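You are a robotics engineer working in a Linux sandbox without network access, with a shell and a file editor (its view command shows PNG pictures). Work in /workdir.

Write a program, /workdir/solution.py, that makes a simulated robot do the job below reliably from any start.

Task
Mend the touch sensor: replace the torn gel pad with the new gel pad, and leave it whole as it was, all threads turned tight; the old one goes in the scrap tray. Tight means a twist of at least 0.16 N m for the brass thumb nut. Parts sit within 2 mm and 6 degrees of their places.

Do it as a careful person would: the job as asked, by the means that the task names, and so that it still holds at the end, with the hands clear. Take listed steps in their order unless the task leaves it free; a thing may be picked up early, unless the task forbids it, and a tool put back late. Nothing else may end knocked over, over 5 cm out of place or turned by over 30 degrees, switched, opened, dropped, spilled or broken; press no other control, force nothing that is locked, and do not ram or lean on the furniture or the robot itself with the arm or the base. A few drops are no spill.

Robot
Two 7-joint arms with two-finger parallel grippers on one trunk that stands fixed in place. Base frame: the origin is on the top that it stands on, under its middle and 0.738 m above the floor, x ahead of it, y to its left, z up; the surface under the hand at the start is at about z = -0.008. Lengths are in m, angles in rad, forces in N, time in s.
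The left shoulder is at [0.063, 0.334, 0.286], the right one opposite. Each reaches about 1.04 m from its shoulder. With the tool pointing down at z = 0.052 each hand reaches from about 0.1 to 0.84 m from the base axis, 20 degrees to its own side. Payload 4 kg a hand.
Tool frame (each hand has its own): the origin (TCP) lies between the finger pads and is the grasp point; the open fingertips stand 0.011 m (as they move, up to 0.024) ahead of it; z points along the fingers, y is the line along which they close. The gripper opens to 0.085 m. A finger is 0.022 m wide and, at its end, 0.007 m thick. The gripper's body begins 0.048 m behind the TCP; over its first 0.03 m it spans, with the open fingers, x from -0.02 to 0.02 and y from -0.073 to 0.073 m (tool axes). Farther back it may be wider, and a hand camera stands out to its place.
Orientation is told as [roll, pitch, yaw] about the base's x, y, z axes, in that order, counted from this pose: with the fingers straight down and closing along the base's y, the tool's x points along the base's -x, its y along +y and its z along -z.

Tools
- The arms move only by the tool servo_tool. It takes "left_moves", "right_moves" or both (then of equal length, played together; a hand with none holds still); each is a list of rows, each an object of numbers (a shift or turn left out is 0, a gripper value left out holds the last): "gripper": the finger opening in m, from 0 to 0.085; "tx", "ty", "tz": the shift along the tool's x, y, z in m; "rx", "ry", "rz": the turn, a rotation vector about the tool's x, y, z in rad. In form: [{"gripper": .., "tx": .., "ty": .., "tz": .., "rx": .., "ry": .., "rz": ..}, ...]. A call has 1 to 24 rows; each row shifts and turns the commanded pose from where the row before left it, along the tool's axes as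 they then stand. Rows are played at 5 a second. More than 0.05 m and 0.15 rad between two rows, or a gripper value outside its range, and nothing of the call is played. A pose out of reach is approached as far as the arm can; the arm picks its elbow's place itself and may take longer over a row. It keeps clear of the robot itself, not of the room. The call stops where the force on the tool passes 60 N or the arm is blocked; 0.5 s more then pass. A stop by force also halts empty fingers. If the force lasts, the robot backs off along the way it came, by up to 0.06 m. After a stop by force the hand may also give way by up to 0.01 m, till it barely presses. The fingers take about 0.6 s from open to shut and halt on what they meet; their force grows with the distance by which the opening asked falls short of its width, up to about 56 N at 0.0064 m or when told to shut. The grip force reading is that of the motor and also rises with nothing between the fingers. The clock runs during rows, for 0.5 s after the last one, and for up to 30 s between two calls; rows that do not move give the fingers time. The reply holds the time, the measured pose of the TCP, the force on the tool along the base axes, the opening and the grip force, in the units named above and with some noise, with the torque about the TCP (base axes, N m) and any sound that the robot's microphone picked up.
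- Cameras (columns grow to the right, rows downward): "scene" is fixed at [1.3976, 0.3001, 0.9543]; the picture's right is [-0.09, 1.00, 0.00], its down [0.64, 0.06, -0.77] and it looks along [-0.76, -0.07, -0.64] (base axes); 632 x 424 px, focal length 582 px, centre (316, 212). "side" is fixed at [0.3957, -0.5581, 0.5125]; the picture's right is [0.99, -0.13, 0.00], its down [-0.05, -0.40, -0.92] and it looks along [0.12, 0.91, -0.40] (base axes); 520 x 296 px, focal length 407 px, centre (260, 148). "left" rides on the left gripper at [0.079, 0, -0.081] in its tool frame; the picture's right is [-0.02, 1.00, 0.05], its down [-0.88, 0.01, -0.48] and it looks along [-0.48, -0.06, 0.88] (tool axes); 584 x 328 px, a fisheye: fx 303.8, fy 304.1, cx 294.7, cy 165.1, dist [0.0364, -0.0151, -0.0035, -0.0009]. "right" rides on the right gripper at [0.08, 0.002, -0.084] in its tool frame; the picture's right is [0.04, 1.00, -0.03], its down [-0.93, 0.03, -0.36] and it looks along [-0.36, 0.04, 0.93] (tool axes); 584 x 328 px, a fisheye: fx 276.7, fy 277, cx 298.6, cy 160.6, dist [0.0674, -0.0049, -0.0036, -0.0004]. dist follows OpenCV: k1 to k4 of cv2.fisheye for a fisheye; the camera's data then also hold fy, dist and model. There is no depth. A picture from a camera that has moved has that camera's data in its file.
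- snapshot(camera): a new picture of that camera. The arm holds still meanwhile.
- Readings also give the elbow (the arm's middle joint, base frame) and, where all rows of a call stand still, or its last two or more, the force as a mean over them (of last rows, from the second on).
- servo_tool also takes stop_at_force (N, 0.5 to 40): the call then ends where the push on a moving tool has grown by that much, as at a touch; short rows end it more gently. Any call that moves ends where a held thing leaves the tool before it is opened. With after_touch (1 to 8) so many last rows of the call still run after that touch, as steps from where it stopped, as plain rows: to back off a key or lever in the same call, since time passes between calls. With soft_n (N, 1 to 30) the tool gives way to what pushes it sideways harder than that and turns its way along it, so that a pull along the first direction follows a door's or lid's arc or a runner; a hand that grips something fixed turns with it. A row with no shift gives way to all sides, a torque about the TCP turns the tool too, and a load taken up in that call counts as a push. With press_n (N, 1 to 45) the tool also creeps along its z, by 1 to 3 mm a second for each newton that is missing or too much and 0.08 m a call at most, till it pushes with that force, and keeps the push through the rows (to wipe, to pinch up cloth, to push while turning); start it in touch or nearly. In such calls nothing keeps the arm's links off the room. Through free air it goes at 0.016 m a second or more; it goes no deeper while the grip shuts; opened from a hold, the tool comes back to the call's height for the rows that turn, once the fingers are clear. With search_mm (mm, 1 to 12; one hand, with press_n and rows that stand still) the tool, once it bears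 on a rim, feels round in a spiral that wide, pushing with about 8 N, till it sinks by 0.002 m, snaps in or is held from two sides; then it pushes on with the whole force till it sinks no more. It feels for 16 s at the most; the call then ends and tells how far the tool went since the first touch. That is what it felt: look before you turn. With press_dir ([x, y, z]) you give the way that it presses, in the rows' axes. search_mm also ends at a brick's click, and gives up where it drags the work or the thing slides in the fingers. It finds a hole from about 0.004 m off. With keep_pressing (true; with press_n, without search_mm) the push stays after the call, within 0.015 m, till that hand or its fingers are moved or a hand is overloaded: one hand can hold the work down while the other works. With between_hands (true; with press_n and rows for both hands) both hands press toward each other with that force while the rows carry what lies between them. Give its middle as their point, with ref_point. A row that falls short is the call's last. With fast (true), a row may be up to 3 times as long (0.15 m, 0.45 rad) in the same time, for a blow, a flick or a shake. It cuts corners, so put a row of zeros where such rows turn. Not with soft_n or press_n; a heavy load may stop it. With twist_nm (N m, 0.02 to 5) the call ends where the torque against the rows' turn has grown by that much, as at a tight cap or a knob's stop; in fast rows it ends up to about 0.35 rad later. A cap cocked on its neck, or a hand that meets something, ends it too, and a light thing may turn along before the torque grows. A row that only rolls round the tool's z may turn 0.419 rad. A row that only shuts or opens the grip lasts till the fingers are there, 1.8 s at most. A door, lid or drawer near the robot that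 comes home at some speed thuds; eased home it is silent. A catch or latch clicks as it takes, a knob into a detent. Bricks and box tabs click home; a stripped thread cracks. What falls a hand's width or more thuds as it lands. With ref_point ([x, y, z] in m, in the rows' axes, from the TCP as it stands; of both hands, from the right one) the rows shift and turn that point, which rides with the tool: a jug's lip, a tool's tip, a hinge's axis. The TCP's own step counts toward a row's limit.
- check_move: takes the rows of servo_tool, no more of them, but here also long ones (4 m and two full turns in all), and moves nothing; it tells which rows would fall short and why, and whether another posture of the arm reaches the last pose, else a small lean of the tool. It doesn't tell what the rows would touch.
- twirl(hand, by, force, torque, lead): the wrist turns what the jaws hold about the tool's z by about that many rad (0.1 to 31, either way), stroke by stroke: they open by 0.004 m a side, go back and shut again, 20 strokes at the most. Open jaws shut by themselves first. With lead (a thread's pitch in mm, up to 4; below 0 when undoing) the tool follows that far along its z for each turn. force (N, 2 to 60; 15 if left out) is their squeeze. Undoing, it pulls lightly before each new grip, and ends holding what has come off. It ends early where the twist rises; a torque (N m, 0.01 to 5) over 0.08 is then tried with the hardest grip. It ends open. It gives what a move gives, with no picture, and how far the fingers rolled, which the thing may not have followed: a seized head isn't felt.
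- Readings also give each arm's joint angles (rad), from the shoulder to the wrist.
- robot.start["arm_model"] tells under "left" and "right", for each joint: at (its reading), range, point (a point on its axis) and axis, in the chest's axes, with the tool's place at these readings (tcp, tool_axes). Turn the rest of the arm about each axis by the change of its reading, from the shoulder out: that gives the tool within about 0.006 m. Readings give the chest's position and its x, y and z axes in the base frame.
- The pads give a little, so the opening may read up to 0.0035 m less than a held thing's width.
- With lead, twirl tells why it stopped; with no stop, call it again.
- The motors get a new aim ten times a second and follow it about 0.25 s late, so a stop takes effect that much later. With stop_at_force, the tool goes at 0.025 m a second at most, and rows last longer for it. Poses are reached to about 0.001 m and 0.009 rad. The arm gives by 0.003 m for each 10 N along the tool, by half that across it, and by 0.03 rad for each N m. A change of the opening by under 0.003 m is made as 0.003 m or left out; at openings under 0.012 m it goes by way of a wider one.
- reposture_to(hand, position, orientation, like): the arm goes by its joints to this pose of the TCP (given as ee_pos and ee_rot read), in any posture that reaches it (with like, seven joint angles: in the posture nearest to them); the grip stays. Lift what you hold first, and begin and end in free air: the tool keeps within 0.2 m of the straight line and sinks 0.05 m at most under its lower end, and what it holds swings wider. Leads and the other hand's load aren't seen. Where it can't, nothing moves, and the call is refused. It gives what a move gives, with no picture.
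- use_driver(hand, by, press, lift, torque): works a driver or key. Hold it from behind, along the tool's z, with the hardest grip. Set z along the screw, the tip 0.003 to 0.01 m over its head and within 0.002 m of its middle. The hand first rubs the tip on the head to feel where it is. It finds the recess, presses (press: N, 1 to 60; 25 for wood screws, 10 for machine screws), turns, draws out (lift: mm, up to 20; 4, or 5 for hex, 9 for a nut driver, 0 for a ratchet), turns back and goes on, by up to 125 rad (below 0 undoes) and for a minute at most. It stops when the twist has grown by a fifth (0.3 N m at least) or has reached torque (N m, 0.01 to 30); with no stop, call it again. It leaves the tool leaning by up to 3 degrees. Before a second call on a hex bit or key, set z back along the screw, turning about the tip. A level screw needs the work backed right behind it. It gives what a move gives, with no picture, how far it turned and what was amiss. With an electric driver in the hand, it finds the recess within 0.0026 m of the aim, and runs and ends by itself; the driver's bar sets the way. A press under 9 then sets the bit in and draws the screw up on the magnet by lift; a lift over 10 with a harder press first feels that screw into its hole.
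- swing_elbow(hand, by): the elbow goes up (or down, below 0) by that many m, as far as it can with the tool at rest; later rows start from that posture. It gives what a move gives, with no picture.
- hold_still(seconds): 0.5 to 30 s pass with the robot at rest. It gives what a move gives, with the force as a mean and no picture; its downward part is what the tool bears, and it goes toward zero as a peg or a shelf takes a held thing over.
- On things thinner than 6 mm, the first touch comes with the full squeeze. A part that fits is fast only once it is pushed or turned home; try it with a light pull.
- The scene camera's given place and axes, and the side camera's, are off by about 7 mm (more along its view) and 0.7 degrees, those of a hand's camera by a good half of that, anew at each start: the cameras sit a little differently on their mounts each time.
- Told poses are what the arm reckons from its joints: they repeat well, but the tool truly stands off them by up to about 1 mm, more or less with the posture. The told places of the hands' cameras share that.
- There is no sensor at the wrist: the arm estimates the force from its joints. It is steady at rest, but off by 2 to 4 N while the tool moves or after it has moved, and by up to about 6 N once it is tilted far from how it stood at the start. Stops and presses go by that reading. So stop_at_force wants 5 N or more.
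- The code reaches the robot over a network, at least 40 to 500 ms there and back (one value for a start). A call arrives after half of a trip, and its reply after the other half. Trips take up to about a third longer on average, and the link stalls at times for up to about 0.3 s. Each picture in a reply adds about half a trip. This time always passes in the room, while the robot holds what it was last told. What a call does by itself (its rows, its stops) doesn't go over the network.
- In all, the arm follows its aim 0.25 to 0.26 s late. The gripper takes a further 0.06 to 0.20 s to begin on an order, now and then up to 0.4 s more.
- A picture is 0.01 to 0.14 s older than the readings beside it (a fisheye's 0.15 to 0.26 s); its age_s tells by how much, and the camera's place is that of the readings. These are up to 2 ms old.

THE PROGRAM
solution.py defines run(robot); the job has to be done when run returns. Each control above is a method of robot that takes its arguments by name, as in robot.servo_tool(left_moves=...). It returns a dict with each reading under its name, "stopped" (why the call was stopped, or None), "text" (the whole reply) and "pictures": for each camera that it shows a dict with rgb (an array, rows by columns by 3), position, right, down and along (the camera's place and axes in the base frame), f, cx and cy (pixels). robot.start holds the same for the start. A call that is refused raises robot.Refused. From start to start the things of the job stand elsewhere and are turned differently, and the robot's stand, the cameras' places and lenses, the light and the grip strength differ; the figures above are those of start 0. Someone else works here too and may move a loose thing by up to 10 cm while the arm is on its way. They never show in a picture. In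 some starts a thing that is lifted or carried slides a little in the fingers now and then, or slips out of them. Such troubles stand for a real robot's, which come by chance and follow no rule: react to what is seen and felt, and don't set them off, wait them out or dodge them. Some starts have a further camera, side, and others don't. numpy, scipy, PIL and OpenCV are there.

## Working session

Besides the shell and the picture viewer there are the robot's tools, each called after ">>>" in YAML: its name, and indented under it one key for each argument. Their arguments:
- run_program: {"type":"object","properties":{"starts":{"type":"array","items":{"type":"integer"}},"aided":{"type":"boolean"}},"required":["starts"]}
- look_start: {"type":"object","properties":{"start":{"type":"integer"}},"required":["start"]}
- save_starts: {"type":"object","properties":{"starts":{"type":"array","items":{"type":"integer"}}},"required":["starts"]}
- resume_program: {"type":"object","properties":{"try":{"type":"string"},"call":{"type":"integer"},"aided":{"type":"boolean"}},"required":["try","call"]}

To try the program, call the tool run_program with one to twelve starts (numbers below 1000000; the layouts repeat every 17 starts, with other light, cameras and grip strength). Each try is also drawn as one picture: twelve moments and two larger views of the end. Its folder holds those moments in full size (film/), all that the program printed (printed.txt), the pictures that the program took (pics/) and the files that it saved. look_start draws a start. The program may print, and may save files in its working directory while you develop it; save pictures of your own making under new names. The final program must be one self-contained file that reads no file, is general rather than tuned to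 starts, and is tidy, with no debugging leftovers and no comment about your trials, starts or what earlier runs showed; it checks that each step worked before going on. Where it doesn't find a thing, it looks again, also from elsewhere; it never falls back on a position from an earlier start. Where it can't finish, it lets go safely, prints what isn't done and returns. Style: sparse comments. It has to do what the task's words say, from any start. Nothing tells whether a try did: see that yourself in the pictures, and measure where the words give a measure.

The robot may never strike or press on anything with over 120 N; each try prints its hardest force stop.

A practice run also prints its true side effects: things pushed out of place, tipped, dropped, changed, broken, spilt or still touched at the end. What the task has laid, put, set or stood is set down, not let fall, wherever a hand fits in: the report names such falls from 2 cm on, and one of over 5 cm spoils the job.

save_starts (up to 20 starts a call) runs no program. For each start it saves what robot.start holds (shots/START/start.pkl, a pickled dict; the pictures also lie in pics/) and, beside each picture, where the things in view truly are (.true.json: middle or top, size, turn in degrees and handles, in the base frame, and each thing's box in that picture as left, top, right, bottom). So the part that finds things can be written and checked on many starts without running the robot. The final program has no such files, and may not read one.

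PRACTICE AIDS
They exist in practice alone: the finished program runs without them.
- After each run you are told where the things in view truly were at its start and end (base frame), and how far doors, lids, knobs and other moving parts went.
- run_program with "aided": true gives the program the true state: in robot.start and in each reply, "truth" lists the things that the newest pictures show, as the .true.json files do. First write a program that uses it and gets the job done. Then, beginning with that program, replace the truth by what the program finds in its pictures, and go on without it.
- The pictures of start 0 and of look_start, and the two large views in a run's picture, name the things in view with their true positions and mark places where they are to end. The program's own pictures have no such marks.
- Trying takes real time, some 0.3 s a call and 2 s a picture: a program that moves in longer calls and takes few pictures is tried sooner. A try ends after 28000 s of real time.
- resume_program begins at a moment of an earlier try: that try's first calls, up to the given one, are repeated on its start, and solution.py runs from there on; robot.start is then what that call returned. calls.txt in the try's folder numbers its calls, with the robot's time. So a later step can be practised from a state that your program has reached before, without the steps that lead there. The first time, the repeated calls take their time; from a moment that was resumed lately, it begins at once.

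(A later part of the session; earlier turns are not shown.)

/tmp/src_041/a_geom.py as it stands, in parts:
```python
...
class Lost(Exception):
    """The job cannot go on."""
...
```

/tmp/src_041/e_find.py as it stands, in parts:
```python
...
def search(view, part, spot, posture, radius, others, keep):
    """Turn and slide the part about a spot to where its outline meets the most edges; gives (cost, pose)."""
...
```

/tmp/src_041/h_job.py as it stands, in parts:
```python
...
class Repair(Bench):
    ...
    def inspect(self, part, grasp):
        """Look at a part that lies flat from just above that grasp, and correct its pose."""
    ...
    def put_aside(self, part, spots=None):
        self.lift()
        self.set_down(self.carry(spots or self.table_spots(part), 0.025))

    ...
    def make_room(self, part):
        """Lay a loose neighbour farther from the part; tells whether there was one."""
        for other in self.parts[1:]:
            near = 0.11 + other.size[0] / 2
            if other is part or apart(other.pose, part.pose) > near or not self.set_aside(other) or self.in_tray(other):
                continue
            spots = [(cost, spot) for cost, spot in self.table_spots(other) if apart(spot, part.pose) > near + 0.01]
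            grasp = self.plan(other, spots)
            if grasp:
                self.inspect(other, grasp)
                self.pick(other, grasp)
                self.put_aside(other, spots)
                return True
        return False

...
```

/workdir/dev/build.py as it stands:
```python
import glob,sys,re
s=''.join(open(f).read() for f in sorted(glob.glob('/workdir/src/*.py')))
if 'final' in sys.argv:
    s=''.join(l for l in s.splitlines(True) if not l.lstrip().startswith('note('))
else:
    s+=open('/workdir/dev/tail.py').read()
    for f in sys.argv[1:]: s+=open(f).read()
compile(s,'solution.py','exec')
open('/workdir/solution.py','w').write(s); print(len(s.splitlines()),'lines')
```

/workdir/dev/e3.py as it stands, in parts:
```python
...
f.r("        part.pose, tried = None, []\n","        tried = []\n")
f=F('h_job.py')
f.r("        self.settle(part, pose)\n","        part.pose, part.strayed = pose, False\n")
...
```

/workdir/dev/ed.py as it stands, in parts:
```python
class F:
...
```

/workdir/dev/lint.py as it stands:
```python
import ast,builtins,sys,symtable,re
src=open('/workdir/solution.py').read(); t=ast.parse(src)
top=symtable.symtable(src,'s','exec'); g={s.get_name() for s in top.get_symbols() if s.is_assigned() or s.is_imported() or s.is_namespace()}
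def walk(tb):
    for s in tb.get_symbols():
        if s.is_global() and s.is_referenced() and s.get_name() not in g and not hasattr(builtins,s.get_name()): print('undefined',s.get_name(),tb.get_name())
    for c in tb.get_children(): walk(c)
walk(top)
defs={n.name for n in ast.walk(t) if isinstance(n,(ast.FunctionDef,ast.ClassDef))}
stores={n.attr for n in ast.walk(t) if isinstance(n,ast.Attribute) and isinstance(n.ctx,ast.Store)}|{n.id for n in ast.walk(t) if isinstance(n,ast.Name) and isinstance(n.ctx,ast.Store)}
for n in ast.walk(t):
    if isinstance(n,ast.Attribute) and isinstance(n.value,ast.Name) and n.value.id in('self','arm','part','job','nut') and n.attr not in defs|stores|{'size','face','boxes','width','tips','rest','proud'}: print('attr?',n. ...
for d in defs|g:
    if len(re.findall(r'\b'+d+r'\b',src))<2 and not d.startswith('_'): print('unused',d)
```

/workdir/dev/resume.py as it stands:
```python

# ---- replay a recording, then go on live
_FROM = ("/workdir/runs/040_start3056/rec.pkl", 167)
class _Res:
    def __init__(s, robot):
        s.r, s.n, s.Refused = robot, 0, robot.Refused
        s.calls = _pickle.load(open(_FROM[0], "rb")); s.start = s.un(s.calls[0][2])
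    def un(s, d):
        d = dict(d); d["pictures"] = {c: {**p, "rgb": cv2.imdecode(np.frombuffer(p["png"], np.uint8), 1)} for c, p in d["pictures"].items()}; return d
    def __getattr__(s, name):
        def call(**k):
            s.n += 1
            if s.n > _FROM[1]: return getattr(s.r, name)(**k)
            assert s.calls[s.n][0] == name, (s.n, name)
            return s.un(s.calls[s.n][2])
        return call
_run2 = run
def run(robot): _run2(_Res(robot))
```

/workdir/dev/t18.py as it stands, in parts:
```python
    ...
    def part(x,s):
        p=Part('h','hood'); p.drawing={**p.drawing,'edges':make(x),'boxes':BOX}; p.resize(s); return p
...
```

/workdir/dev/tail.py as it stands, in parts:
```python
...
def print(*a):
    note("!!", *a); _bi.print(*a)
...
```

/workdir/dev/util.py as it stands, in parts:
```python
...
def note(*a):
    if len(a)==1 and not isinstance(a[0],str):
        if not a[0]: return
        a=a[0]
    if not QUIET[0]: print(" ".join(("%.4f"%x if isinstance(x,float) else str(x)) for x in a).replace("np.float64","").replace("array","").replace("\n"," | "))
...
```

```bash
cd /workdir; sed -n '/held thing left/,$p' runs/042_start3056/log.txt | cut -c1-190
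```

```text
[157  682.8] !! clamp plate: stopped in row 10 (left hand): the held thing left the tool; the commanded pose is now the measured one
[167  697.6]    likeliest 2 clamp plate [((0.8), ([0.5047, 0.2742, 0.0004]), 0), ((0.8), ([0.5047, 0.2742, 0.0004]), 0), ((0.8), ([0.5047, 0.2742, 0.0004]), 0)]
[167  697.6]    confirm clamp plate [ 0.5047  0.2742 -0.0039] [49.2574  0.    ]
[171  732.4] tray [ 0.5448  0.19   -0.0005] 40.0149 [0.145  0.1157]
[176  738.0] inspect dust hood [0.13 0.13 0.12] [ 0.4165  0.3082 -0.0045] [ 1.5 -2.4  0. ] -1.0000
[176  738.0] !! clamp plate: it is not seen where it should be
[185  753.6]    likeliest 2 dust hood [((0.95), ([0.3815, 0.3266, 0.0328]), 0), ((0.93), ([0.3814, 0.3265, 0.0328]), 0), ((0.93), ([0.3814, 0.3265, 0.0328]), 0)]
[185  753.6]    confirm dust hood [ 0.3812  0.3266 -0.0045] [-4.2684  0.    ]
[192  766.3] inspect clamp plate [1.   0.97 0.94] [ 0.505   0.2743 -0.0039] [ 0.3 -0.2  0. ] -0.1000
[196  774.9]    grip 0.0340 84.5000 0.0338 [ 0.1 -0.2 -0.1] twist -0.5200 -0.0000 -0.0000 [-37.   0.  25.]
[202  789.4]    touch at 0.6000 [-0.4  0.3]
[207  794.5] inspect clamp plate [1.   0.97 0.94] [ 0.3824  0.1767 -0.0045] [0.3 0.5 0. ] 0.2000
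[207  794.5] === bring light ring put_aside
[213  802.6] inspect light ring [0.97 0.94 0.91] [0.6083 0.3864 0.0566] [-0.2  0.3 -0. ] -0.2000
[216  809.2]    grip 0.0560 80.4000 0.0557 [-0.3  0.1 -0.4] twist 0.6800 0.0000 0.0000 [ 0.  0. 22.]
[217  813.2]    pull 29.2000  : [-1.9, 0.3, -0.5] | left
[219  816.0] !! light ring: stopped in row 6 (left hand): the held thing left the tool; the commanded pose is now the measured one
[229  832.8]    likeliest 2 light ring []
[232  839.8]    likeliest 1 light ring [((0.97), ([0.5238, 0.3127, 0.0152]), 13), ((0.96), ([0.5238, 0.3127, 0.015 ]), 13), ((0.96), ([0.5237, 0.3126, 0.0153]), 14)]
[240  859.0]    likeliest 2 light ring [((0.83), ([0.523 , 0.3123, 0.0159]), 14), ((0.83), ([0.523 , 0.3123, 0.0159]), 14), ((0.82), ([0.5231, 0.3123, 0.0159]), 14)]
[240  859.0]    confirm light ring [0.5239 0.3115 0.0112] [-20.175   14.1463]
[247  877.8]    grip 0.0560 80.5000 0.0557 [ 0.2 -0.1 -1.6] twist -0.4800 0.2200 0.1100 [-27.   0.  22.]
[253  891.5]    touch at 4.2000 [ 0.6 -0.6]
[254  892.9]    touch at 4.1000 [ 0.7 -0.9]
[259  898.0] inspect light ring [0.85 0.82 0.79] [ 0.294   0.0714 -0.0045] [-1.1  0.7  0. ] -0.1000
[262  902.8] tray [ 0.5451  0.1903 -0.0005] 40.3130 [0.1452 0.1156]
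[262  902.8] === bring torn gel pad put_in_tray
[268  910.1] inspect torn gel pad [1.   0.97 0.94] [0.6086 0.3861 0.0528] [-0.2 -0.1 -0. ] 0.2000
[271  917.0]    grip 0.0364 85.0000 0.0364 [0.3 0.6 0.2] twist 0.6900 0.0000 0.0000 [ 0.  0. 28.]
[272  921.0]    pull 29.5000  : [-1.3, -1.7, -1.1] | lef
[277  929.2]    tray shown 224 1.0000
[278  934.9]    touch at 0.2000 [ 0.4 -0.1]
[283  940.1] inspect torn gel pad [0.99 0.96 0.93] [ 0.545   0.1902 -0.0005] [-0.5 -0.1  0. ] -0.3000
[286  944.1] tray [ 0.5445  0.1905 -0.0005] 40.1925 [0.1448 0.1152]
[286  944.1] === bring new gel pad put_on_seat
[293  954.2] inspect new gel pad [0.99 0.96 0.93] [ 0.7094  0.4889 -0.0045] [-0.6 -0.2  0. ] 0.4000
[297  963.0]    grip 0.0364 87.9000 0.0364 [ 0.7  0.  -1. ] twist 1.1700 -0.0000 0.0000 [ 0.  0. 28.]
[302  969.4]    in hand [0.86 0.82 0.78] -1.2000 -1.3000
[304  978.1]    touch at 2.9000 [0.4 0.1]
[305  980.0]    touch at 0.1000 [ 0.3 -0.2]
[310  985.4] inspect new gel pad [1.   0.97 0.94] [0.6087 0.3864 0.0528] [ 0.   0.3 -0. ] -0.0000
[310  985.4] === bring light ring put_on_seat
[318  995.8] inspect light ring [0.85 0.82 0.79] [ 0.2942  0.0713 -0.0045] [0.2 0.  0. ] 0.0000
[322 1004.6]    grip 0.0560 82.2000 0.0557 [-0.5 -0.1 -1.1] twist 0.0500 0.0000 0.0000 [ 0.  0. 22.]
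[328 1013.8]    in hand [0.76 0.57 0.51] -0.6000 0.7000
[330 1022.2]    touch at -1.0000 [ 0.6 -0. ]
[335 1027.3] inspect light ring [0.97 0.94 0.91] [0.6087 0.3861 0.0566] [-0.5  0.3 -0. ] -0.1000
[335 1027.3] === bring clamp plate put_on_seat
[342 1034.7] inspect clamp plate [1.   0.97 0.94] [ 0.3829  0.1759 -0.0045] [-0.8 -0.5  0. ] -0.0000
[346 1043.5]    grip 0.0560 83.5000 0.0557 [-0.5 -0.2 -0.1] twist 2.0200 0.0000 0.0000 [ 0.  0. 22.]
[349 1047.8] !! clamp plate: stopped in row 8 (left hand): the held thing left the tool; the commanded pose is now the measured one
[359 1067.3]    likeliest 2 clamp plate [((0.79), ([0.5149, 0.283 , 0.0044]), 4), ((0.79), ([0.5149, 0.283 , 0.0044]), 4), ((0.79), ([0.5149, 0.283 , 0.0044]), 4)]
[359 1067.3]    confirm clamp plate [0.5151 0.2832 0.0002] [27.0675  3.8293]
[364 1084.8]    grip 0.0136 82.8000 0.0134 [-0.1  0.   0.6] twist 0.5800 0.0600 -0.0200 [ 0. 21. 26.]
[370 1099.3]    touch at 0.4000 [ 0.1 -0.3]
[375 1104.6] inspect clamp plate [1.   0.97 0.94] [ 0.3831  0.1611 -0.0045] [-0.4 -0.   0. ] -0.0000
[382 1115.5]    likeliest 2 clamp plate [((1.0), ([0.3832, 0.161 , 0.0002]), 1), ((1.0), ([0.3832, 0.161 , 0.0002]), 1), ((1.0), ([0.3832, 0.161 , 0.0002]), 1)]
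[382 1115.5]    confirm clamp plate [ 0.3831  0.161  -0.0045] [-44.7728   0.    ]
[388 1126.9] inspect clamp plate [1.   0.97 0.94] [ 0.3832  0.1613 -0.0045] [-0.1  0.2  0. ] 0.1000
[392 1135.7]    grip 0.0560 86.3000 0.0557 [-0.1  0.3 -0.3] twist -0.3000 -0.0000 -0.0000 [ 0.  0. 22.]
[395 1139.1] !! clamp plate: stopped in row 4 (left hand): the held thing left the tool; the commanded pose is now the measured one
[404 1153.9]    likeliest 2 clamp plate []
[407 1162.3]    likeliest 1 clamp plate [((1.0), ([0.4407, 0.2255, 0.0164]), 17), ((1.0), ([0.4408, 0.2255, 0.0161]), 17), ((1.0), ([0.4408, 0.2255, 0.0163]), 17)]
[415 1186.5]    likeliest 2 clamp plate [((0.98), ([0.4409, 0.2258, 0.0163]), 17), ((0.98), ([0.4409, 0.2258, 0.0163]), 17), ((0.98), ([0.4409, 0.2258, 0.0163]), 17)]
[415 1186.5]    confirm clamp plate [0.4417 0.2248 0.0122] [-49.0578  16.9925]
[422 1204.4]    grip 0.0560 86.9000 0.0557 [0.1 0.5 0.1] twist -0.6300 0.1000 -0.0100 [ 4. -0. 23.]
[427 1216.2]    touch at 0.9000 [ 0.4 -0.3]
[432 1221.2] inspect clamp plate [0.99 0.96 0.93] [ 0.3682  0.1763 -0.0045] [-0.8 -0.2  0. ] -0.1000
[439 1232.2]    likeliest 2 clamp plate [((1.0), ([0.3686, 0.1759, 0.0006]), 0), ((1.0), ([0.3686, 0.1759, 0.0006]), 0), ((1.0), ([0.3686, 0.1759, 0.0006]), 0)]
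[439 1232.2]    confirm clamp plate [ 0.3684  0.176  -0.0045] [-44.9814   0.    ]
[445 1243.8] inspect clamp plate [0.99 0.96 0.93] [ 0.3682  0.1763 -0.0045] [-0.4  0.   0. ] 0.0000
[449 1252.7]    grip 0.0560 87.8000 0.0557 [-0.3 -0.  -0.5] twist -0.3200 0.0000 0.0000 [ 0.  0. 22.]
[452 1255.4] !! clamp plate: stopped in row 1 (left hand): the held thing left the tool; the commanded pose is now the measured one
[461 1269.1]    likeliest 2 clamp plate [((1.0), ([0.3692, 0.1797, 0.0006]), 0), ((1.0), ([0.3692, 0.1797, 0.0006]), 0), ((1.0), ([0.3692, 0.1797, 0.0006]), 0)]
[461 1269.1]    confirm clamp plate [ 0.3691  0.1798 -0.0045] [-48.8508   0.    ]
[467 1280.9] inspect clamp plate [0.98 0.95 0.92] [ 0.369   0.1802 -0.0045] [-0.4  0.2  0. ] 0.1000
[471 1289.6]    grip 0.0560 88.0000 0.0557 [ 0.   0.  -0.3] twist -0.4000 0.0000 0.0000 [ 0.  0. 22.]
[472 1291.4] !! clamp plate: stopped in row 4 (left hand): the held thing left the tool; the commanded pose is now the measured one
[481 1305.2]    likeliest 2 clamp plate [((1.0), ([0.3701, 0.1795, 0.0002]), 0), ((1.0), ([0.3701, 0.1795, 0.0002]), 0), ((1.0), ([0.3701, 0.1795, 0.0002]), 0)]
[481 1305.2]    confirm clamp plate [ 0.37    0.1795 -0.0045] [-48.7005   0.    ]
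[487 1316.6] inspect clamp plate [0.99 0.96 0.93] [ 0.3699  0.1799 -0.0045] [-0.3  0.1 -0. ] -0.1000
[491 1325.3]    grip 0.0560 86.9000 0.0557 [ 0.1 -0.  -0.5] twist -0.4000 0.0000 -0.0000 [ 0.  0. 22.]
[496 1333.5]    in hand [0.75 0.71 0.67] -0.4000 0.7000
[497 1339.8]    touch at -0.4000 [ 0.8 -0.4]
[502 1345.1] inspect clamp plate [0.99 0.96 0.93] [0.6092 0.3861 0.0662] [-0.   0.3  0. ] -0.1000
[502 1345.1] === bring second thumb nut put_on_seat
[509 1352.2] inspect second thumb nut [0.95 0.92 0.89] [ 0.4728  0.4017 -0.0045] [-0.   0.6  0. ] -0.0000
[513 1361.2]    grip 0.0236 84.7000 0.0236 [ 0.3 -0.1 -0.1] twist 0.0900 0.0000 0.0000 [ 0.  0. 27.]
[517 1366.0]    in hand [0.89 0.85 0.81] 1.2000 -1.1000
[518 1370.0]    touch at 5.3000 [-0.7 -0.2]
[519 1373.5]    press 5 {} [0.6392 0.4173 0.1062]  []
[522 1435.4]    twirl {'by': 12.5, 'lead': 1.0, 'torque': 0.26, 'force': 30} [0.6389 0.4168 0.1023] 0.0348  : 12.497
[524 1494.7]    twirl {'by': 12.5, 'lead': 1.0, 'torque': 0.26, 'force': 30} [0.6392 0.4171 0.1044] 0.0352  : 12.497
[526 1550.3]    twirl {'by': 12.5, 'lead': 1.0, 'torque': 0.26, 'force': 30} [0.6392 0.4169 0.1043] 0.0352 the twist at the wrist rose to the torque asked for : 10.507
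[532 1559.2] inspect second thumb nut [0.94 0.91 0.88] [0.6389 0.4167 0.0748] [-0.  0. -0.] 0.0000
[532 1559.2] === bring first thumb nut put_on_seat
[538 1564.8] inspect first thumb nut [0.97 0.94 0.91] [ 0.6534  0.2666 -0.0045] [-0.   0.3  0. ] -0.0000
[542 1573.6]    grip 0.0236 85.1000 0.0236 [-0.  -0.1 -0.1] twist 0.1100 0.0000 0.0000 [ 0.  0. 27.]
[546 1577.9]    in hand [0.89 0.85 0.81] 0.3000 -0.0000
[547 1582.5]    touch at 5.5000 [-0.7 -0.5]
[548 1586.0]    press 5 {} [0.5787 0.3565 0.1066]  []
[551 1647.8]    twirl {'by': 12.5, 'lead': 1.0, 'torque': 0.26, 'force': 30} [0.5788 0.356  0.1048] 0.0348  : 12.497
[553 1707.8]    twirl {'by': 12.5, 'lead': 1.0, 'torque': 0.26, 'force': 30} [0.5787 0.3559 0.1048] 0.0348  : 12.497
[555 1763.5]    twirl {'by': 12.5, 'lead': 1.0, 'torque': 0.26, 'force': 30} [0.5785 0.3554 0.1043] 0.0348 the twist at the wrist rose to the torque asked for : 10.071
[561 1772.2] inspect first thumb nut [0.96 0.93 0.9 ] [0.5784 0.3559 0.0754] [-0.   0.   0.6] 0.0000
[561 1772.2] === bring dust hood put_on_seat
[567 1777.9] inspect dust hood [0.85 0.84 0.81] [ 0.3809  0.3264 -0.0045] [-0.3 -0.2 -0. ] 0.3000
[570 1784.8]    grip 0.0172 87.6000 0.0172 [-0.1 -0.3  0.4] twist -0.0600 -0.0000 -0.0000 [ 0.  0. 79.]
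[575 1791.0]    in hand [0.9  0.86 0.64] 0.5000 1.5000
[577 1801.9]    touch at 0.3000 [ 0.2 -0.2]
[578 1804.2]    press 20 {} [0.6088 0.3858 0.1255]  []
[579 1806.6]    press 34 {} [0.609  0.3858 0.1254]  []
[580 1809.0]    HEARD : snap
[580 1809.0]    press 45 {} [0.6083 0.3855 0.1244]  []
[581 1811.4]    press 3 {} [0.6083 0.3855 0.1244]  []
[586 1817.8] inspect dust hood [0.88 0.85 0.58] [0.6086 0.3859 0.047 ] [0.6 0.2 0. ] -0.1000
[586 1817.8] !! The sensor is mended, and the torn pad is in the scrap tray.
[590 1827.2]    reposture left [-0.215, -0.11, -0.084, 1.012, -0.044, 1.035, 0.024] 
```

```bash
cd /workdir && cat > dev/slips2.py <<'EOF'
import glob,re,collections
G=collections.Counter(); D=collections.Counter(); per=collections.Counter()
for f in sorted(glob.glob('/workdir/runs/0[2-4]*/log.txt')):
    run=f.split('/')[-2]; part=None; key=None; n=[]
    for l in open(f):
        m=re.search(r'=== bring (.*) put_',l)
        if m: part=m.group(1).split()[-1]
        m=re.search(r'   grip ([\d.]+) ([\d.]+) ([\d.]+)',l)
        if m and float(m.group(2))>8:
            w=float(m.group(3)); key=(part, 'wide' if w>0.045 else 'mid' if w>0.025 else 'narrow'); G[key]+=1; sq=m.group(2)
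        if '!!' in l and 'left the tool' in l: D[key]+=1; n.append((key[0],sq[:2]))
    per[len(n)]+=1
    if len(n)>1: print(run,n)
for k in sorted(G): print(k,G[k],D[k],round(D[k]/G[k],3))
print(sorted(per.items()))
EOF
python3 dev/slips2.py
```

```text
020_start112 [('nut', '40'), ('nut', '41'), ('nut', '41')]
020_start114 [('hood', '77'), ('nut', '73')]
020_start116 [('nut', '47'), ('nut', '47'), ('nut', '47')]
021_start112 [('hood', '42'), ('pad', '42'), ('pad', '43'), ('pad', '42')]
021_start114 [('hood', '81'), ('hood', '80')]
022_start155 [('nut', '48'), ('pad', '46')]
023_start155 [('nut', '48'), ('pad', '46')]
024_start155 [('nut', '48'), ('pad', '46')]
025_start155 [('nut', '48'), ('pad', '46')]
042_start3056 [('plate', '85'), ('ring', '80'), ('plate', '83'), ('plate', '86'), ('plate', '87'), ('plate', '88')]
('hood', 'mid') 31 0 0.0
('hood', 'narrow') 137 5 0.036
('hood', 'wide') 7 1 0.143
('nut', 'narrow') 224 20 0.089
('nut', 'wide') 7 0 0.0
('pad', 'mid') 99 6 0.061
('pad', 'narrow') 3 1 0.333
('pad', 'wide') 4 1 0.25
('plate', 'mid') 10 0 0.0
('plate', 'narrow') 3 0 0.0
('plate', 'wide') 99 8 0.081
('ring', 'mid') 16 0 0.0
('ring', 'narrow') 1 0 0.0
('ring', 'wide') 83 2 0.024
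[(0, 50), (1, 16), (2, 6), (3, 2), (4, 1), (6, 1)]
```

```bash
cd /workdir/dev && cat > /tmp/e.py <<'EOF'
from ed import F
f=F('h_job.py')
f.r('''                self.put_aside(other, spots)
                return True''','''                self.put_aside(other, spots)
                self.inspect(other, self.grasp)
                return True''')
EOF
PYTHONPATH=. python3 /tmp/e.py && cd .. && cat > dev/room.py <<'EOF'

_plan, _room, _off = Repair.plan, Repair.make_room, Repair.take_off
_made = []
def plan(self, part, goals):
    if part is self.plate and not part.seated and not _made: return None
    return _plan(self, part, goals)
def make_room(self, part):
    r = _room(self, part); note("make_room", r); _made.append(r); return r
def take_off(self, part):
    if part is self.ring: raise Lost("test over")
    return _off(self, part)
Repair.plan, Repair.make_room, Repair.take_off = plan, make_room, take_off
EOF
python3 dev/build.py dev/resume.py dev/room.py
```

```text
1860 lines
```

>>> resume_program:
  try: "040_start3056"
  call: 167

```text
start 3056: the program ran to its end; ended at 835 s after 65 calls; force stops 0; side effects: none; picture: runs/043_start3056/film.png
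truly, at the start (base frame, m): new gel pad middle [0.71, 0.489, 0.009], turned 81.0 degrees; dust hood middle [0.609, 0.386, 0.083], turned 45.0 degrees; scrap tray top [0.54, 0.197, 0.0], turned 37.0 degrees; leaflet middle [0.328, 0.507, 0.139], turned 30.0 degrees; scrap tray middle [0.54, 0.197, 0.011], turned 37.0 degrees
truly, at the end (base frame, m): 
clamp plate: stopped in row 10 (left hand): the held thing left the tool; the commanded pose is now the measured one
clamp plate: it is not seen where it should be
Stopped: test over. Not done: take off the light ring; put the torn gel pad in the scrap tray; fit the new gel pad; fit the light ring; fit the clamp plate; fit the second thumb nut; fit the first thumb nut; fit the dust hood.
wall 150
```

```bash
cd /workdir; sed -n '/held thing left/,$p' runs/043_start3056/log.txt | cut -c1-190; grep -n -A14 'def make_room' src/h_job.py
```

```text
[157  682.8] !! clamp plate: stopped in row 10 (left hand): the held thing left the tool; the commanded pose is now the measured one
[167  697.6]    likeliest 2 clamp plate [((0.8), ([0.5047, 0.2742, 0.0004]), 0), ((0.8), ([0.5047, 0.2742, 0.0004]), 0), ((0.8), ([0.5047, 0.2742, 0.0004]), 0)]
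[167  697.6]    confirm clamp plate [ 0.5047  0.2742 -0.0039] [49.2574  0.    ]
[171  732.5] tray [ 0.5449  0.1903 -0.0005] 40.2258 [0.1451 0.1154]
[176  738.1] inspect dust hood [0.15 0.09 0.09] [ 0.4156  0.3103 -0.0045] [ 0.6 -0.3  0. ] 0.7000
[176  738.1] !! clamp plate: it is not seen where it should be
[185  753.3]    likeliest 2 dust hood [((0.95), ([0.3817, 0.3263, 0.0333]), 0), ((0.95), ([0.3817, 0.3263, 0.0333]), 0), ((0.95), ([0.3817, 0.3263, 0.0333]), 0)]
[185  753.3]    confirm dust hood [ 0.3814  0.3265 -0.0045] [-4.2544  0.    ]
[189  762.0] tray [ 0.5451  0.1901 -0.0005] 39.9219 [0.1451 0.1158]
[194  767.9] inspect dust hood [0.9  0.88 0.85] [ 0.3812  0.3264 -0.0045] [-0.2 -0.1 -0. ] 0.2000
[197  775.1]    grip 0.0172 86.5000 0.0172 [-0.1 -0.2  0. ] twist -0.0600 0.0000 -0.0000 [ 0.  0. 79.]
[202  787.6]    touch at 3.6000 [ 0.3 -0.4]
[203  789.0]    touch at 3.6000 [ 0.1 -0.1]
[208  794.3] inspect dust hood [0.95 0.92 0.89] [ 0.3536  0.1608 -0.0045] [ 0.1 -0.   0. ] 0.3000
[208  794.3] make_room True
[214  801.5] inspect clamp plate [1.   0.97 0.94] [ 0.5048  0.2745 -0.0039] [0.3 0.1 0. ] -0.1000
[218  809.9]    grip 0.0340 86.2000 0.0338 [ 0.4  0.3 -0.4] twist -0.5200 -0.0000 -0.0000 [-37.   0.  25.]
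[223  821.0]    touch at 0.4000 [ 0.9 -0.4]
[228  826.0] inspect clamp plate [0.99 0.96 0.93] [ 0.4292  0.2962 -0.0045] [0.3 0.2 0. ] -0.1000
[228  826.0] !! Stopped: test over. Not done: take off the light ring; put the torn gel pad in the scrap tray; fit the new gel pad; fit the light ring; fit the clamp plate; fit the second th
[232  835.2]    reposture left [0.014, -0.106, -0.124, 1.004, -0.059, 1.044, 0.037] 
288:    def make_room(self, part):
289-        """Lay a loose neighbour farther from the part; tells whether there was one."""
290-        for other in self.parts[1:]:
291-            near = 0.11 + other.size[0] / 2
292-            if other is part or apart(other.pose, part.pose) > near or not self.set_aside(other) or self.in_tray(other):
293-                continue
294-            spots = [(cost, spot) for cost, spot in self.table_spots(other) if apart(spot, part.pose) > near + 0.01]
295-            grasp = self.plan(other, spots)
296-            if grasp:
297-                self.inspect(other, grasp)
298-                self.pick(other, grasp)
299-                self.put_aside(other, spots)
300-                self.inspect(other, self.grasp)
301-                return True
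302-        return False
```

```bash
cd /workdir && python3 dev/build.py final && python3 dev/lint.py; awk 'length>120' solution.py; cp solution.py /tmp/final_044.py; rm -rf /tmp/src_044; cp -r src /tmp/src_044; grep -n -i -E 'note\(|truth|open\(|pickle|dump|debug|TODO|/workdir|/tmp' solution.py; echo ---; grep -n '#' solution.py | cut -c1-150; echo ---; grep -n 'print(' solution.py
```

```text
1768 lines
unused run
---
16:PLAY, BITE = 0.014, 0.011  # how much wider than a part the fingers open, and how much narrower they are told to shut
28:# ---------------------------------------------------------------- geometry
186:# ---------------------------------------------------------------- cameras
258:# ---------------------------------------------------------------- part models
313:# In mm at scale 1, from the middle of each part's foot.
314:#   tips: height of the fingertips in the grip     grips: x, y, heading in degrees, width, cost
315:#   seat: height of the foot in the whole sensor   proud: any higher over its seat, and it has caught
316:#   tilts: how it may lie after a fall             pivots: grips for righting it: place, closing axis, width, cost
440:# ---------------------------------------------------------------- fitting the models to pictures
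557:# ---------------------------------------------------------------- finding things
730:        # What is not bare table may rise like the leaflet does, which leans away from the sensor.
749:# ---------------------------------------------------------------- the arms
870:                # Rows add to the commanded pose, which the readings only scatter around.
948:# ---------------------------------------------------------------- the bench: what is where, and ways across it
1078:    # ------------------------------------------------------------ the sensor
1178:    # ------------------------------------------------------------ loose things
1189:        # The top certainly spans what stands on it.
1193:        # The robot stands amid the top, so its edge is on the sensor's other side. A dropped hood rolls that far.
1369:# ---------------------------------------------------------------- the repair
1412:    # ------------------------------------------------------------ goals
1451:    # ------------------------------------------------------------ handling
1593:    # ------------------------------------------------------------ the nuts
1608:                # At the end of its thread the nut may want a firmer pull than the twirl gives.
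1619:        # The thread is started under a light push, before the fingers first let go.
1633:    # ------------------------------------------------------------ the steps
1703:                # Glare may spoil the look from above each time; the two side looks of the stocktaking then do.
---
598:def footprint(view, colour, foot, top, smallest, largest):
1126:                outline_seen = footprint(view, "orange", 0.043, 0.093, (0.095, 0.055), (0.145, 0.095))
1228:            tray = footprint(view, "yellow", self.ground + 0.004, self.ground + 0.026, (0.11, 0.08), (0.19, 0.14))
1714:                print(f"{part.name}: {trouble}")
1748:                print(f"Trying to {name}: {trouble}")
1760:        print("The sensor is mended, and the torn pad is in the scrap tray.")
1762:        print(f"Stopped: {reason}. Not done: {'; '.join(step[0] for step in steps)}.")
1768:        print(f"The hands could not be drawn back: {reason}.")
```

>>> run_program:
  starts: [218,219,220,221,222,223,224,225,226,227,228,229]

```text
start 218: the program ran to its end; ended at 1409 s after 407 calls; force stops 0; side effects: none; picture: runs/044_start218/film.png
truly, at the start (base frame, m): new gel pad middle [0.716, 0.314, 0.009], turned -67.0 degrees; dust hood middle [0.514, 0.247, 0.078], turned 45.0 degrees; scrap tray top [0.32, 0.104, 0.0], turned 7.0 degrees; leaflet middle [0.435, 0.506, 0.122], turned 59.0 degrees; scrap tray middle [0.32, 0.104, 0.011], turned 7.0 degrees
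truly, at the end (base frame, m): new gel pad middle [0.514, 0.247, 0.061], turned 45.0 degrees; dust hood middle [0.514, 0.247, 0.078], turned 44.0 degrees; torn gel pad middle [0.32, 0.103, 0.013], turned -54.0 degrees; scrap tray top [0.32, 0.104, 0.0], turned 7.0 degrees
second thumb nut: stopped in row 4 (left hand): the held thing left the tool; the commanded pose is now the measured one
The sensor is mended, and the torn pad is in the scrap tray.

start 219: the program ran to its end; ended at 1517 s after 392 calls; force stops 0; side effects: none; picture: runs/044_start219/film.png
truly, at the start (base frame, m): new gel pad middle [0.107, 0.212, 0.004], turned -75.0 degrees; dust hood middle [0.144, 0.065, 0.077], turned 96.0 degrees; scrap tray top [0.216, -0.158, -0.005], turned 95.0 degrees; scrap tray middle [0.216, -0.158, 0.006], turned 95.0 degrees
truly, at the end (base frame, m): new gel pad middle [0.144, 0.066, 0.06], turned -84.0 degrees; dust hood middle [0.144, 0.065, 0.077], turned 96.0 degrees; torn gel pad middle [0.216, -0.159, 0.008], turned 34.0 degrees; scrap tray top [0.216, -0.158, -0.005], turned 95.0 degrees
The sensor is mended, and the torn pad is in the scrap tray.

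start 220: the program ran to its end; ended at 1470 s after 381 calls; force stops 0; side effects: none; picture: runs/044_start220/film.png
truly, at the start (base frame, m): new gel pad middle [0.666, 0.185, 0.009], turned -118.0 degrees; dust hood middle [0.615, 0.3, 0.076], turned 42.0 degrees; scrap tray top [0.473, 0.06, 0.001], turned -2.0 degrees; leaflet middle [0.403, 0.456, 0.131], turned 58.0 degrees; scrap tray middle [0.473, 0.06, 0.011], turned -2.0 degrees
truly, at the end (base frame, m): new gel pad middle [0.616, 0.3, 0.06], turned -138.0 degrees; dust hood middle [0.615, 0.3, 0.076], turned 41.0 degrees; torn gel pad middle [0.473, 0.061, 0.013], turned -32.0 degrees; scrap tray top [0.473, 0.06, 0.001], turned -2.0 degrees
The sensor is mended, and the torn pad is in the scrap tray.

start 221: the program ran to its end; ended at 1619 s after 418 calls; force stops 0; side effects: none; picture: runs/044_start221/film.png
truly, at the start (base frame, m): new gel pad middle [0.598, 0.289, 0.004], turned -59.0 degrees; dust hood middle [0.498, 0.207, 0.074], turned 40.0 degrees; scrap tray top [0.275, 0.183, -0.004], turned 34.0 degrees; leaflet middle [0.444, 0.464, 0.121], turned 38.0 degrees; scrap tray middle [0.275, 0.183, 0.007], turned 34.0 degrees
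truly, at the end (base frame, m): new gel pad middle [0.497, 0.207, 0.057], turned 40.0 degrees; dust hood middle [0.498, 0.207, 0.074], turned 40.0 degrees; torn gel pad middle [0.274, 0.183, 0.008], turned -26.0 degrees; scrap tray top [0.275, 0.183, -0.004], turned 34.0 degrees
second thumb nut: the fingers missed it
The sensor is mended, and the torn pad is in the scrap tray.

start 222: the program ran to its end; ended at 1148 s after 361 calls; force stops 0; side effects: none; picture: runs/044_start222/film.png
truly, at the start (base frame, m): new gel pad middle [0.652, 0.484, 0.007], turned 101.0 degrees; dust hood middle [0.554, 0.3, 0.078], turned 48.0 degrees; scrap tray top [0.421, 0.086, -0.002], turned 47.0 degrees; scrap tray middle [0.421, 0.086, 0.008], turned 47.0 degrees; leaflet middle [0.385, 0.497, 0.132], turned 57.0 degrees
truly, at the end (base frame, m): new gel pad middle [0.554, 0.3, 0.061], turned 48.0 degrees; dust hood middle [0.554, 0.3, 0.078], turned 48.0 degrees; torn gel pad middle [0.42, 0.086, 0.011], turned -43.0 degrees; scrap tray top [0.421, 0.086, -0.002], turned 47.0 degrees
The sensor is mended, and the torn pad is in the scrap tray.

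start 223: the program ran to its end; ended at 1325 s after 365 calls; force stops 0; side effects: none; picture: runs/044_start223/film.png
truly, at the start (base frame, m): new gel pad middle [0.054, 0.07, 0.01], turned -155.0 degrees; dust hood middle [0.162, -0.005, 0.079], turned 130.0 degrees; scrap tray top [0.271, -0.175, 0.001], turned 157.0 degrees; scrap tray middle [0.271, -0.175, 0.011], turned 157.0 degrees
truly, at the end (base frame, m): new gel pad middle [0.162, -0.006, 0.063], turned 130.0 degrees; dust hood middle [0.162, -0.005, 0.079], turned 130.0 degrees; torn gel pad middle [0.27, -0.176, 0.014], turned 127.0 degrees; scrap tray top [0.271, -0.175, 0.001], turned 157.0 degrees
The sensor is mended, and the torn pad is in the scrap tray.

start 224: the program ran to its end; ended at 1193 s after 366 calls; force stops 0; side effects: none; picture: runs/044_start224/film.png
truly, at the start (base frame, m): new gel pad middle [0.745, 0.34, 0.003], turned 66.0 degrees; dust hood middle [0.59, 0.299, 0.068], turned 41.0 degrees; scrap tray top [0.405, 0.148, -0.004], turned 48.0 degrees; leaflet middle [0.419, 0.449, 0.131], turned 41.0 degrees; scrap tray middle [0.405, 0.148, 0.007], turned 48.0 degrees
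truly, at the end (base frame, m): new gel pad middle [0.59, 0.299, 0.053], turned 41.0 degrees; dust hood middle [0.59, 0.299, 0.068], turned 41.0 degrees; torn gel pad middle [0.405, 0.148, 0.008], turned -42.0 degrees; scrap tray top [0.405, 0.148, -0.004], turned 48.0 degrees
The sensor is mended, and the torn pad is in the scrap tray.

start 225: the program ran to its end; ended at 1487 s after 382 calls; force stops 0; side effects: none; picture: runs/044_start225/film.png
truly, at the start (base frame, m): new gel pad middle [0.601, 0.404, 0.004], turned 54.0 degrees; dust hood middle [0.486, 0.305, 0.068], turned 46.0 degrees; scrap tray top [0.331, 0.193, -0.004], turned 11.0 degrees; leaflet middle [0.362, 0.569, 0.131], turned 41.0 degrees; scrap tray middle [0.331, 0.193, 0.007], turned 11.0 degrees
truly, at the end (base frame, m): new gel pad middle [0.486, 0.305, 0.053], turned 46.0 degrees; dust hood middle [0.486, 0.305, 0.068], turned 46.0 degrees; torn gel pad middle [0.332, 0.193, 0.008], turned -18.0 degrees; scrap tray top [0.331, 0.193, -0.004], turned 11.0 degrees
The sensor is mended, and the torn pad is in the scrap tray.

start 226: the program ran to its end; ended at 2059 s after 439 calls; force stops 0; side effects: none; picture: runs/044_start226/film.png
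truly, at the start (base frame, m): new gel pad middle [0.549, 0.465, 0.006], turned 112.0 degrees; dust hood middle [0.447, 0.285, 0.076], turned 47.0 degrees; scrap tray top [0.368, 0.054, -0.002], turned 71.0 degrees; leaflet middle [0.304, 0.542, 0.135], turned 49.0 degrees; scrap tray middle [0.368, 0.054, 0.008], turned 71.0 degrees
truly, at the end (base frame, m): new gel pad middle [0.446, 0.285, 0.06], turned -133.0 degrees; dust hood middle [0.447, 0.285, 0.076], turned 47.0 degrees; torn gel pad middle [0.367, 0.054, 0.01], turned -49.0 degrees; scrap tray top [0.368, 0.054, -0.002], turned 71.0 degrees
first thumb nut: stopped in row 2 (left hand): the arm was blocked (upper arm on something outside); the commanded pose is now the measured one
Trying to fit the first thumb nut: stopped in row 3 (left hand): the arm was blocked (upper arm on something outside); the commanded pose is now the measured one
The sensor is mended, and the torn pad is in the scrap tray.

start 227: the program ran to its end; ended at 1325 s after 438 calls; force stops 0; side effects: none; picture: runs/044_start227/film.png
truly, at the start (base frame, m): new gel pad middle [0.672, 0.23, 0.006], turned -131.0 degrees; dust hood middle [0.542, 0.237, 0.07], turned 41.0 degrees; scrap tray top [0.397, 0.063, -0.001], turned 49.0 degrees; scrap tray middle [0.397, 0.063, 0.009], turned 49.0 degrees; leaflet middle [0.4, 0.517, 0.119], turned 56.0 degrees
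truly, at the end (base frame, m): new gel pad middle [0.542, 0.237, 0.055], turned -139.0 degrees; dust hood middle [0.542, 0.237, 0.07], turned 41.0 degrees; torn gel pad middle [0.398, 0.064, 0.01], turned -41.0 degrees; scrap tray top [0.397, 0.063, -0.001], turned 49.0 degrees
light ring: the fingers missed it
clamp plate: stopped in row 6 (left hand): the held thing left the tool; the commanded pose is now the measured one
The sensor is mended, and the torn pad is in the scrap tray.

start 228: the program ran to its end; ended at 1554 s after 398 calls; force stops 0; side effects: none; picture: runs/044_start228/film.png
truly, at the start (base frame, m): new gel pad middle [0.622, 0.4, 0.01], turned 143.0 degrees; dust hood middle [0.52, 0.268, 0.083], turned 52.0 degrees; scrap tray top [0.458, 0.053, 0.001], turned 71.0 degrees; leaflet middle [0.387, 0.527, 0.137], turned 61.0 degrees; scrap tray middle [0.458, 0.053, 0.011], turned 71.0 degrees
truly, at the end (base frame, m): new gel pad middle [0.52, 0.268, 0.066], turned -128.0 degrees; dust hood middle [0.52, 0.268, 0.083], turned 51.0 degrees; torn gel pad middle [0.458, 0.052, 0.014], turned -49.0 degrees; scrap tray top [0.458, 0.053, 0.001], turned 71.0 degrees
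second thumb nut: stopped in row 4 (left hand): the held thing left the tool; the commanded pose is now the measured one
The sensor is mended, and the torn pad is in the scrap tray.

start 229: the program ran to its end; ended at 1494 s after 400 calls; force stops 0; side effects: none; picture: runs/044_start229/film.png
truly, at the start (base frame, m): new gel pad middle [0.727, 0.504, 0.007], turned -15.0 degrees; dust hood middle [0.547, 0.422, 0.074], turned 51.0 degrees; scrap tray top [0.492, 0.221, -0.001], turned 50.0 degrees; leaflet middle [0.264, 0.556, 0.139], turned 44.0 degrees; scrap tray middle [0.492, 0.221, 0.009], turned 50.0 degrees
truly, at the end (base frame, m): new gel pad middle [0.547, 0.421, 0.058], turned 51.0 degrees; dust hood middle [0.547, 0.422, 0.074], turned 51.0 degrees; torn gel pad middle [0.493, 0.221, 0.011], turned -10.0 degrees; scrap tray top [0.492, 0.221, -0.001], turned 50.0 degrees
new gel pad: it is not seen where it should be
The sensor is mended, and the torn pad is in the scrap tray.
```

```bash
cd /workdir; cmp solution.py /tmp/final_044.py && echo final; ls runs/044_start226 runs/044_start226/film; ls runs/044_start226/pics | grep png | tr '\n' ' '; sed -n '325,420p' runs/044_start226/calls.txt | cut -c1-140 | paste - - - ; cat dev/ends.py
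```

```text
final
runs/044_start226:
calls.txt
film
film.png
pics
printed.txt
solution.py

runs/044_start226/film:
00_0s.png
01_30s.png
02_53s.png
03_102s.png
04_135s.png
05_173s.png
06_440s.png
07_680s.png
08_843s.png
09_1197s.png
10_1614s.png
11_2059s.png
000_left.png 000_right.png 000_scene.png 000_side.png 009_left.png 014_left.png 020_left.png 024_left.png 029_left.png 034_left.png 039_left.png 053_left.png 059_left.png 065_left.png 070_left.png 077_left.png 095_left.png 100_left.png 104_left.png 109_left.png 115_left.png 151_left.png 156_left.png 184_left.png 190_left.png 205_left.png 210_left.png 224_left.png 228_left.png 234_left.png 244_left.png 250_left.png 253_left.png 261_left.png 270_left.png 280_left.png 286_left.png 294_left.png 303_left.png 309_left.png 317_left.png 323_left.png 330_left.png 339_left.png 360_left.png 366_left.png 375_left.png 402_left.png 406_left.png 411_left.png 437_left.png 458_left.png 464_left.png 472_left.png 482_left.png 325 1183.2 s servo_tool	326 1185.0 s servo_tool	327 1185.1 s snapshot
328 1186.8 s servo_tool	329 1188.8 s servo_tool	330 1191.2 s servo_tool
331 1192.8 s servo_tool	332 1194.0 s servo_tool	333 1194.2 s check_move
334 1197.0 s servo_tool	335 1197.1 s snapshot	336 1200.6 s servo_tool
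337 1202.0 s servo_tool	338 1218.2 s servo_tool	339 1221.5 s servo_tool
340 1223.3 s servo_tool	341 1224.2 s servo_tool	342 1282.5 s twirl
343 1283.3 s servo_tool	344 1342.9 s twirl	345 1343.7 s servo_tool
346 1402.6 s twirl	347 1403.4 s servo_tool	348 1438.2 s twirl
349 1439.6 s servo_tool	350 1440.5 s servo_tool	351 1441.9 s servo_tool
352 1442.9 s servo_tool	353 1444.3 s servo_tool	354 1446.0 s servo_tool
355 1447.4 s servo_tool	356 1456.9 s reposture_to	357 1457.1 s check_move
358 1459.7 s servo_tool	359 1461.1 s servo_tool	360 1461.2 s snapshot
361 1462.4 s check_move	362 1466.1 s servo_tool	363 1467.5 s servo_tool
364 1467.6 s snapshot	365 1469.5 s check_move	366 1469.6 s check_move
367 1469.8 s check_move	368 1473.2 s servo_tool	369 1473.3 s snapshot
370 1475.2 s servo_tool	371 1477.6 s servo_tool	372 1545.1 s twirl
373 1545.9 s servo_tool	374 1613.9 s twirl	375 1615.3 s servo_tool
376 1619.1 s servo_tool	377 1620.9 s servo_tool	378 1621.7 s servo_tool
379 1690.2 s twirl	380 1691.8 s servo_tool	381 1695.6 s servo_tool
382 1697.8 s servo_tool	383 1698.7 s servo_tool	384 1749.3 s twirl
385 1750.5 s servo_tool	386 1754.3 s servo_tool	387 1754.6 s check_move
388 1758.3 s servo_tool	389 1759.9 s swing_elbow	390 1763.7 s servo_tool
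391 1765.3 s servo_tool	392 1765.4 s snapshot	393 1768.6 s servo_tool
394 1770.0 s servo_tool	395 1778.3 s servo_tool	396 1781.6 s servo_tool
397 1783.0 s servo_tool	398 1783.8 s servo_tool	399 1842.8 s twirl
400 1843.6 s servo_tool	401 1902.3 s twirl	402 1903.1 s servo_tool
403 1962.0 s twirl	404 1962.8 s servo_tool	405 2001.4 s twirl
406 2002.7 s servo_tool	407 2003.8 s servo_tool	408 2004.0 s check_move
409 2007.0 s servo_tool	410 2008.4 s servo_tool	411 2008.5 s snapshot
412 2008.8 s check_move	413 2008.9 s check_move	414 2009.0 s check_move
415 2012.9 s servo_tool	416 2014.9 s servo_tool	417 2015.0 s snapshot
418 2016.7 s servo_tool	419 2019.5 s servo_tool	420 2020.9 s servo_tool
import sys,cv2,numpy as np,glob,os
rows=[]
for d in sorted(glob.glob(f'/workdir/runs/{sys.argv[1]}_start*')):
    calls=[l.split() for l in open(d+'/calls.txt')]
    last=max(i for i,c in enumerate(calls) if c[-1]=='twirl')
    k=sum(c[-1]=='snapshot' for c in calls[:last])
    pics=[f for f in sorted(glob.glob(d+'/pics/*.png')) if not os.path.basename(f).startswith('000')]
    a=cv2.resize(cv2.imread(pics[k])[60:328,130:460],(296,240)); b=cv2.resize(cv2.imread(sorted(glob.glob(d+'/film/*.png'))[-1]),(358,240))
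    cv2.putText(a,d[-3:],(4,18),0,0.6,(0,255,255),2); rows.append(np.hstack([a,b]))
while len(rows)%3: rows.append(rows[0]*0)
cv2.imwrite('/tmp/sheet.png',np.vstack([np.hstack(rows[i:i+3]) for i in range(0,len(rows),3)]))
```

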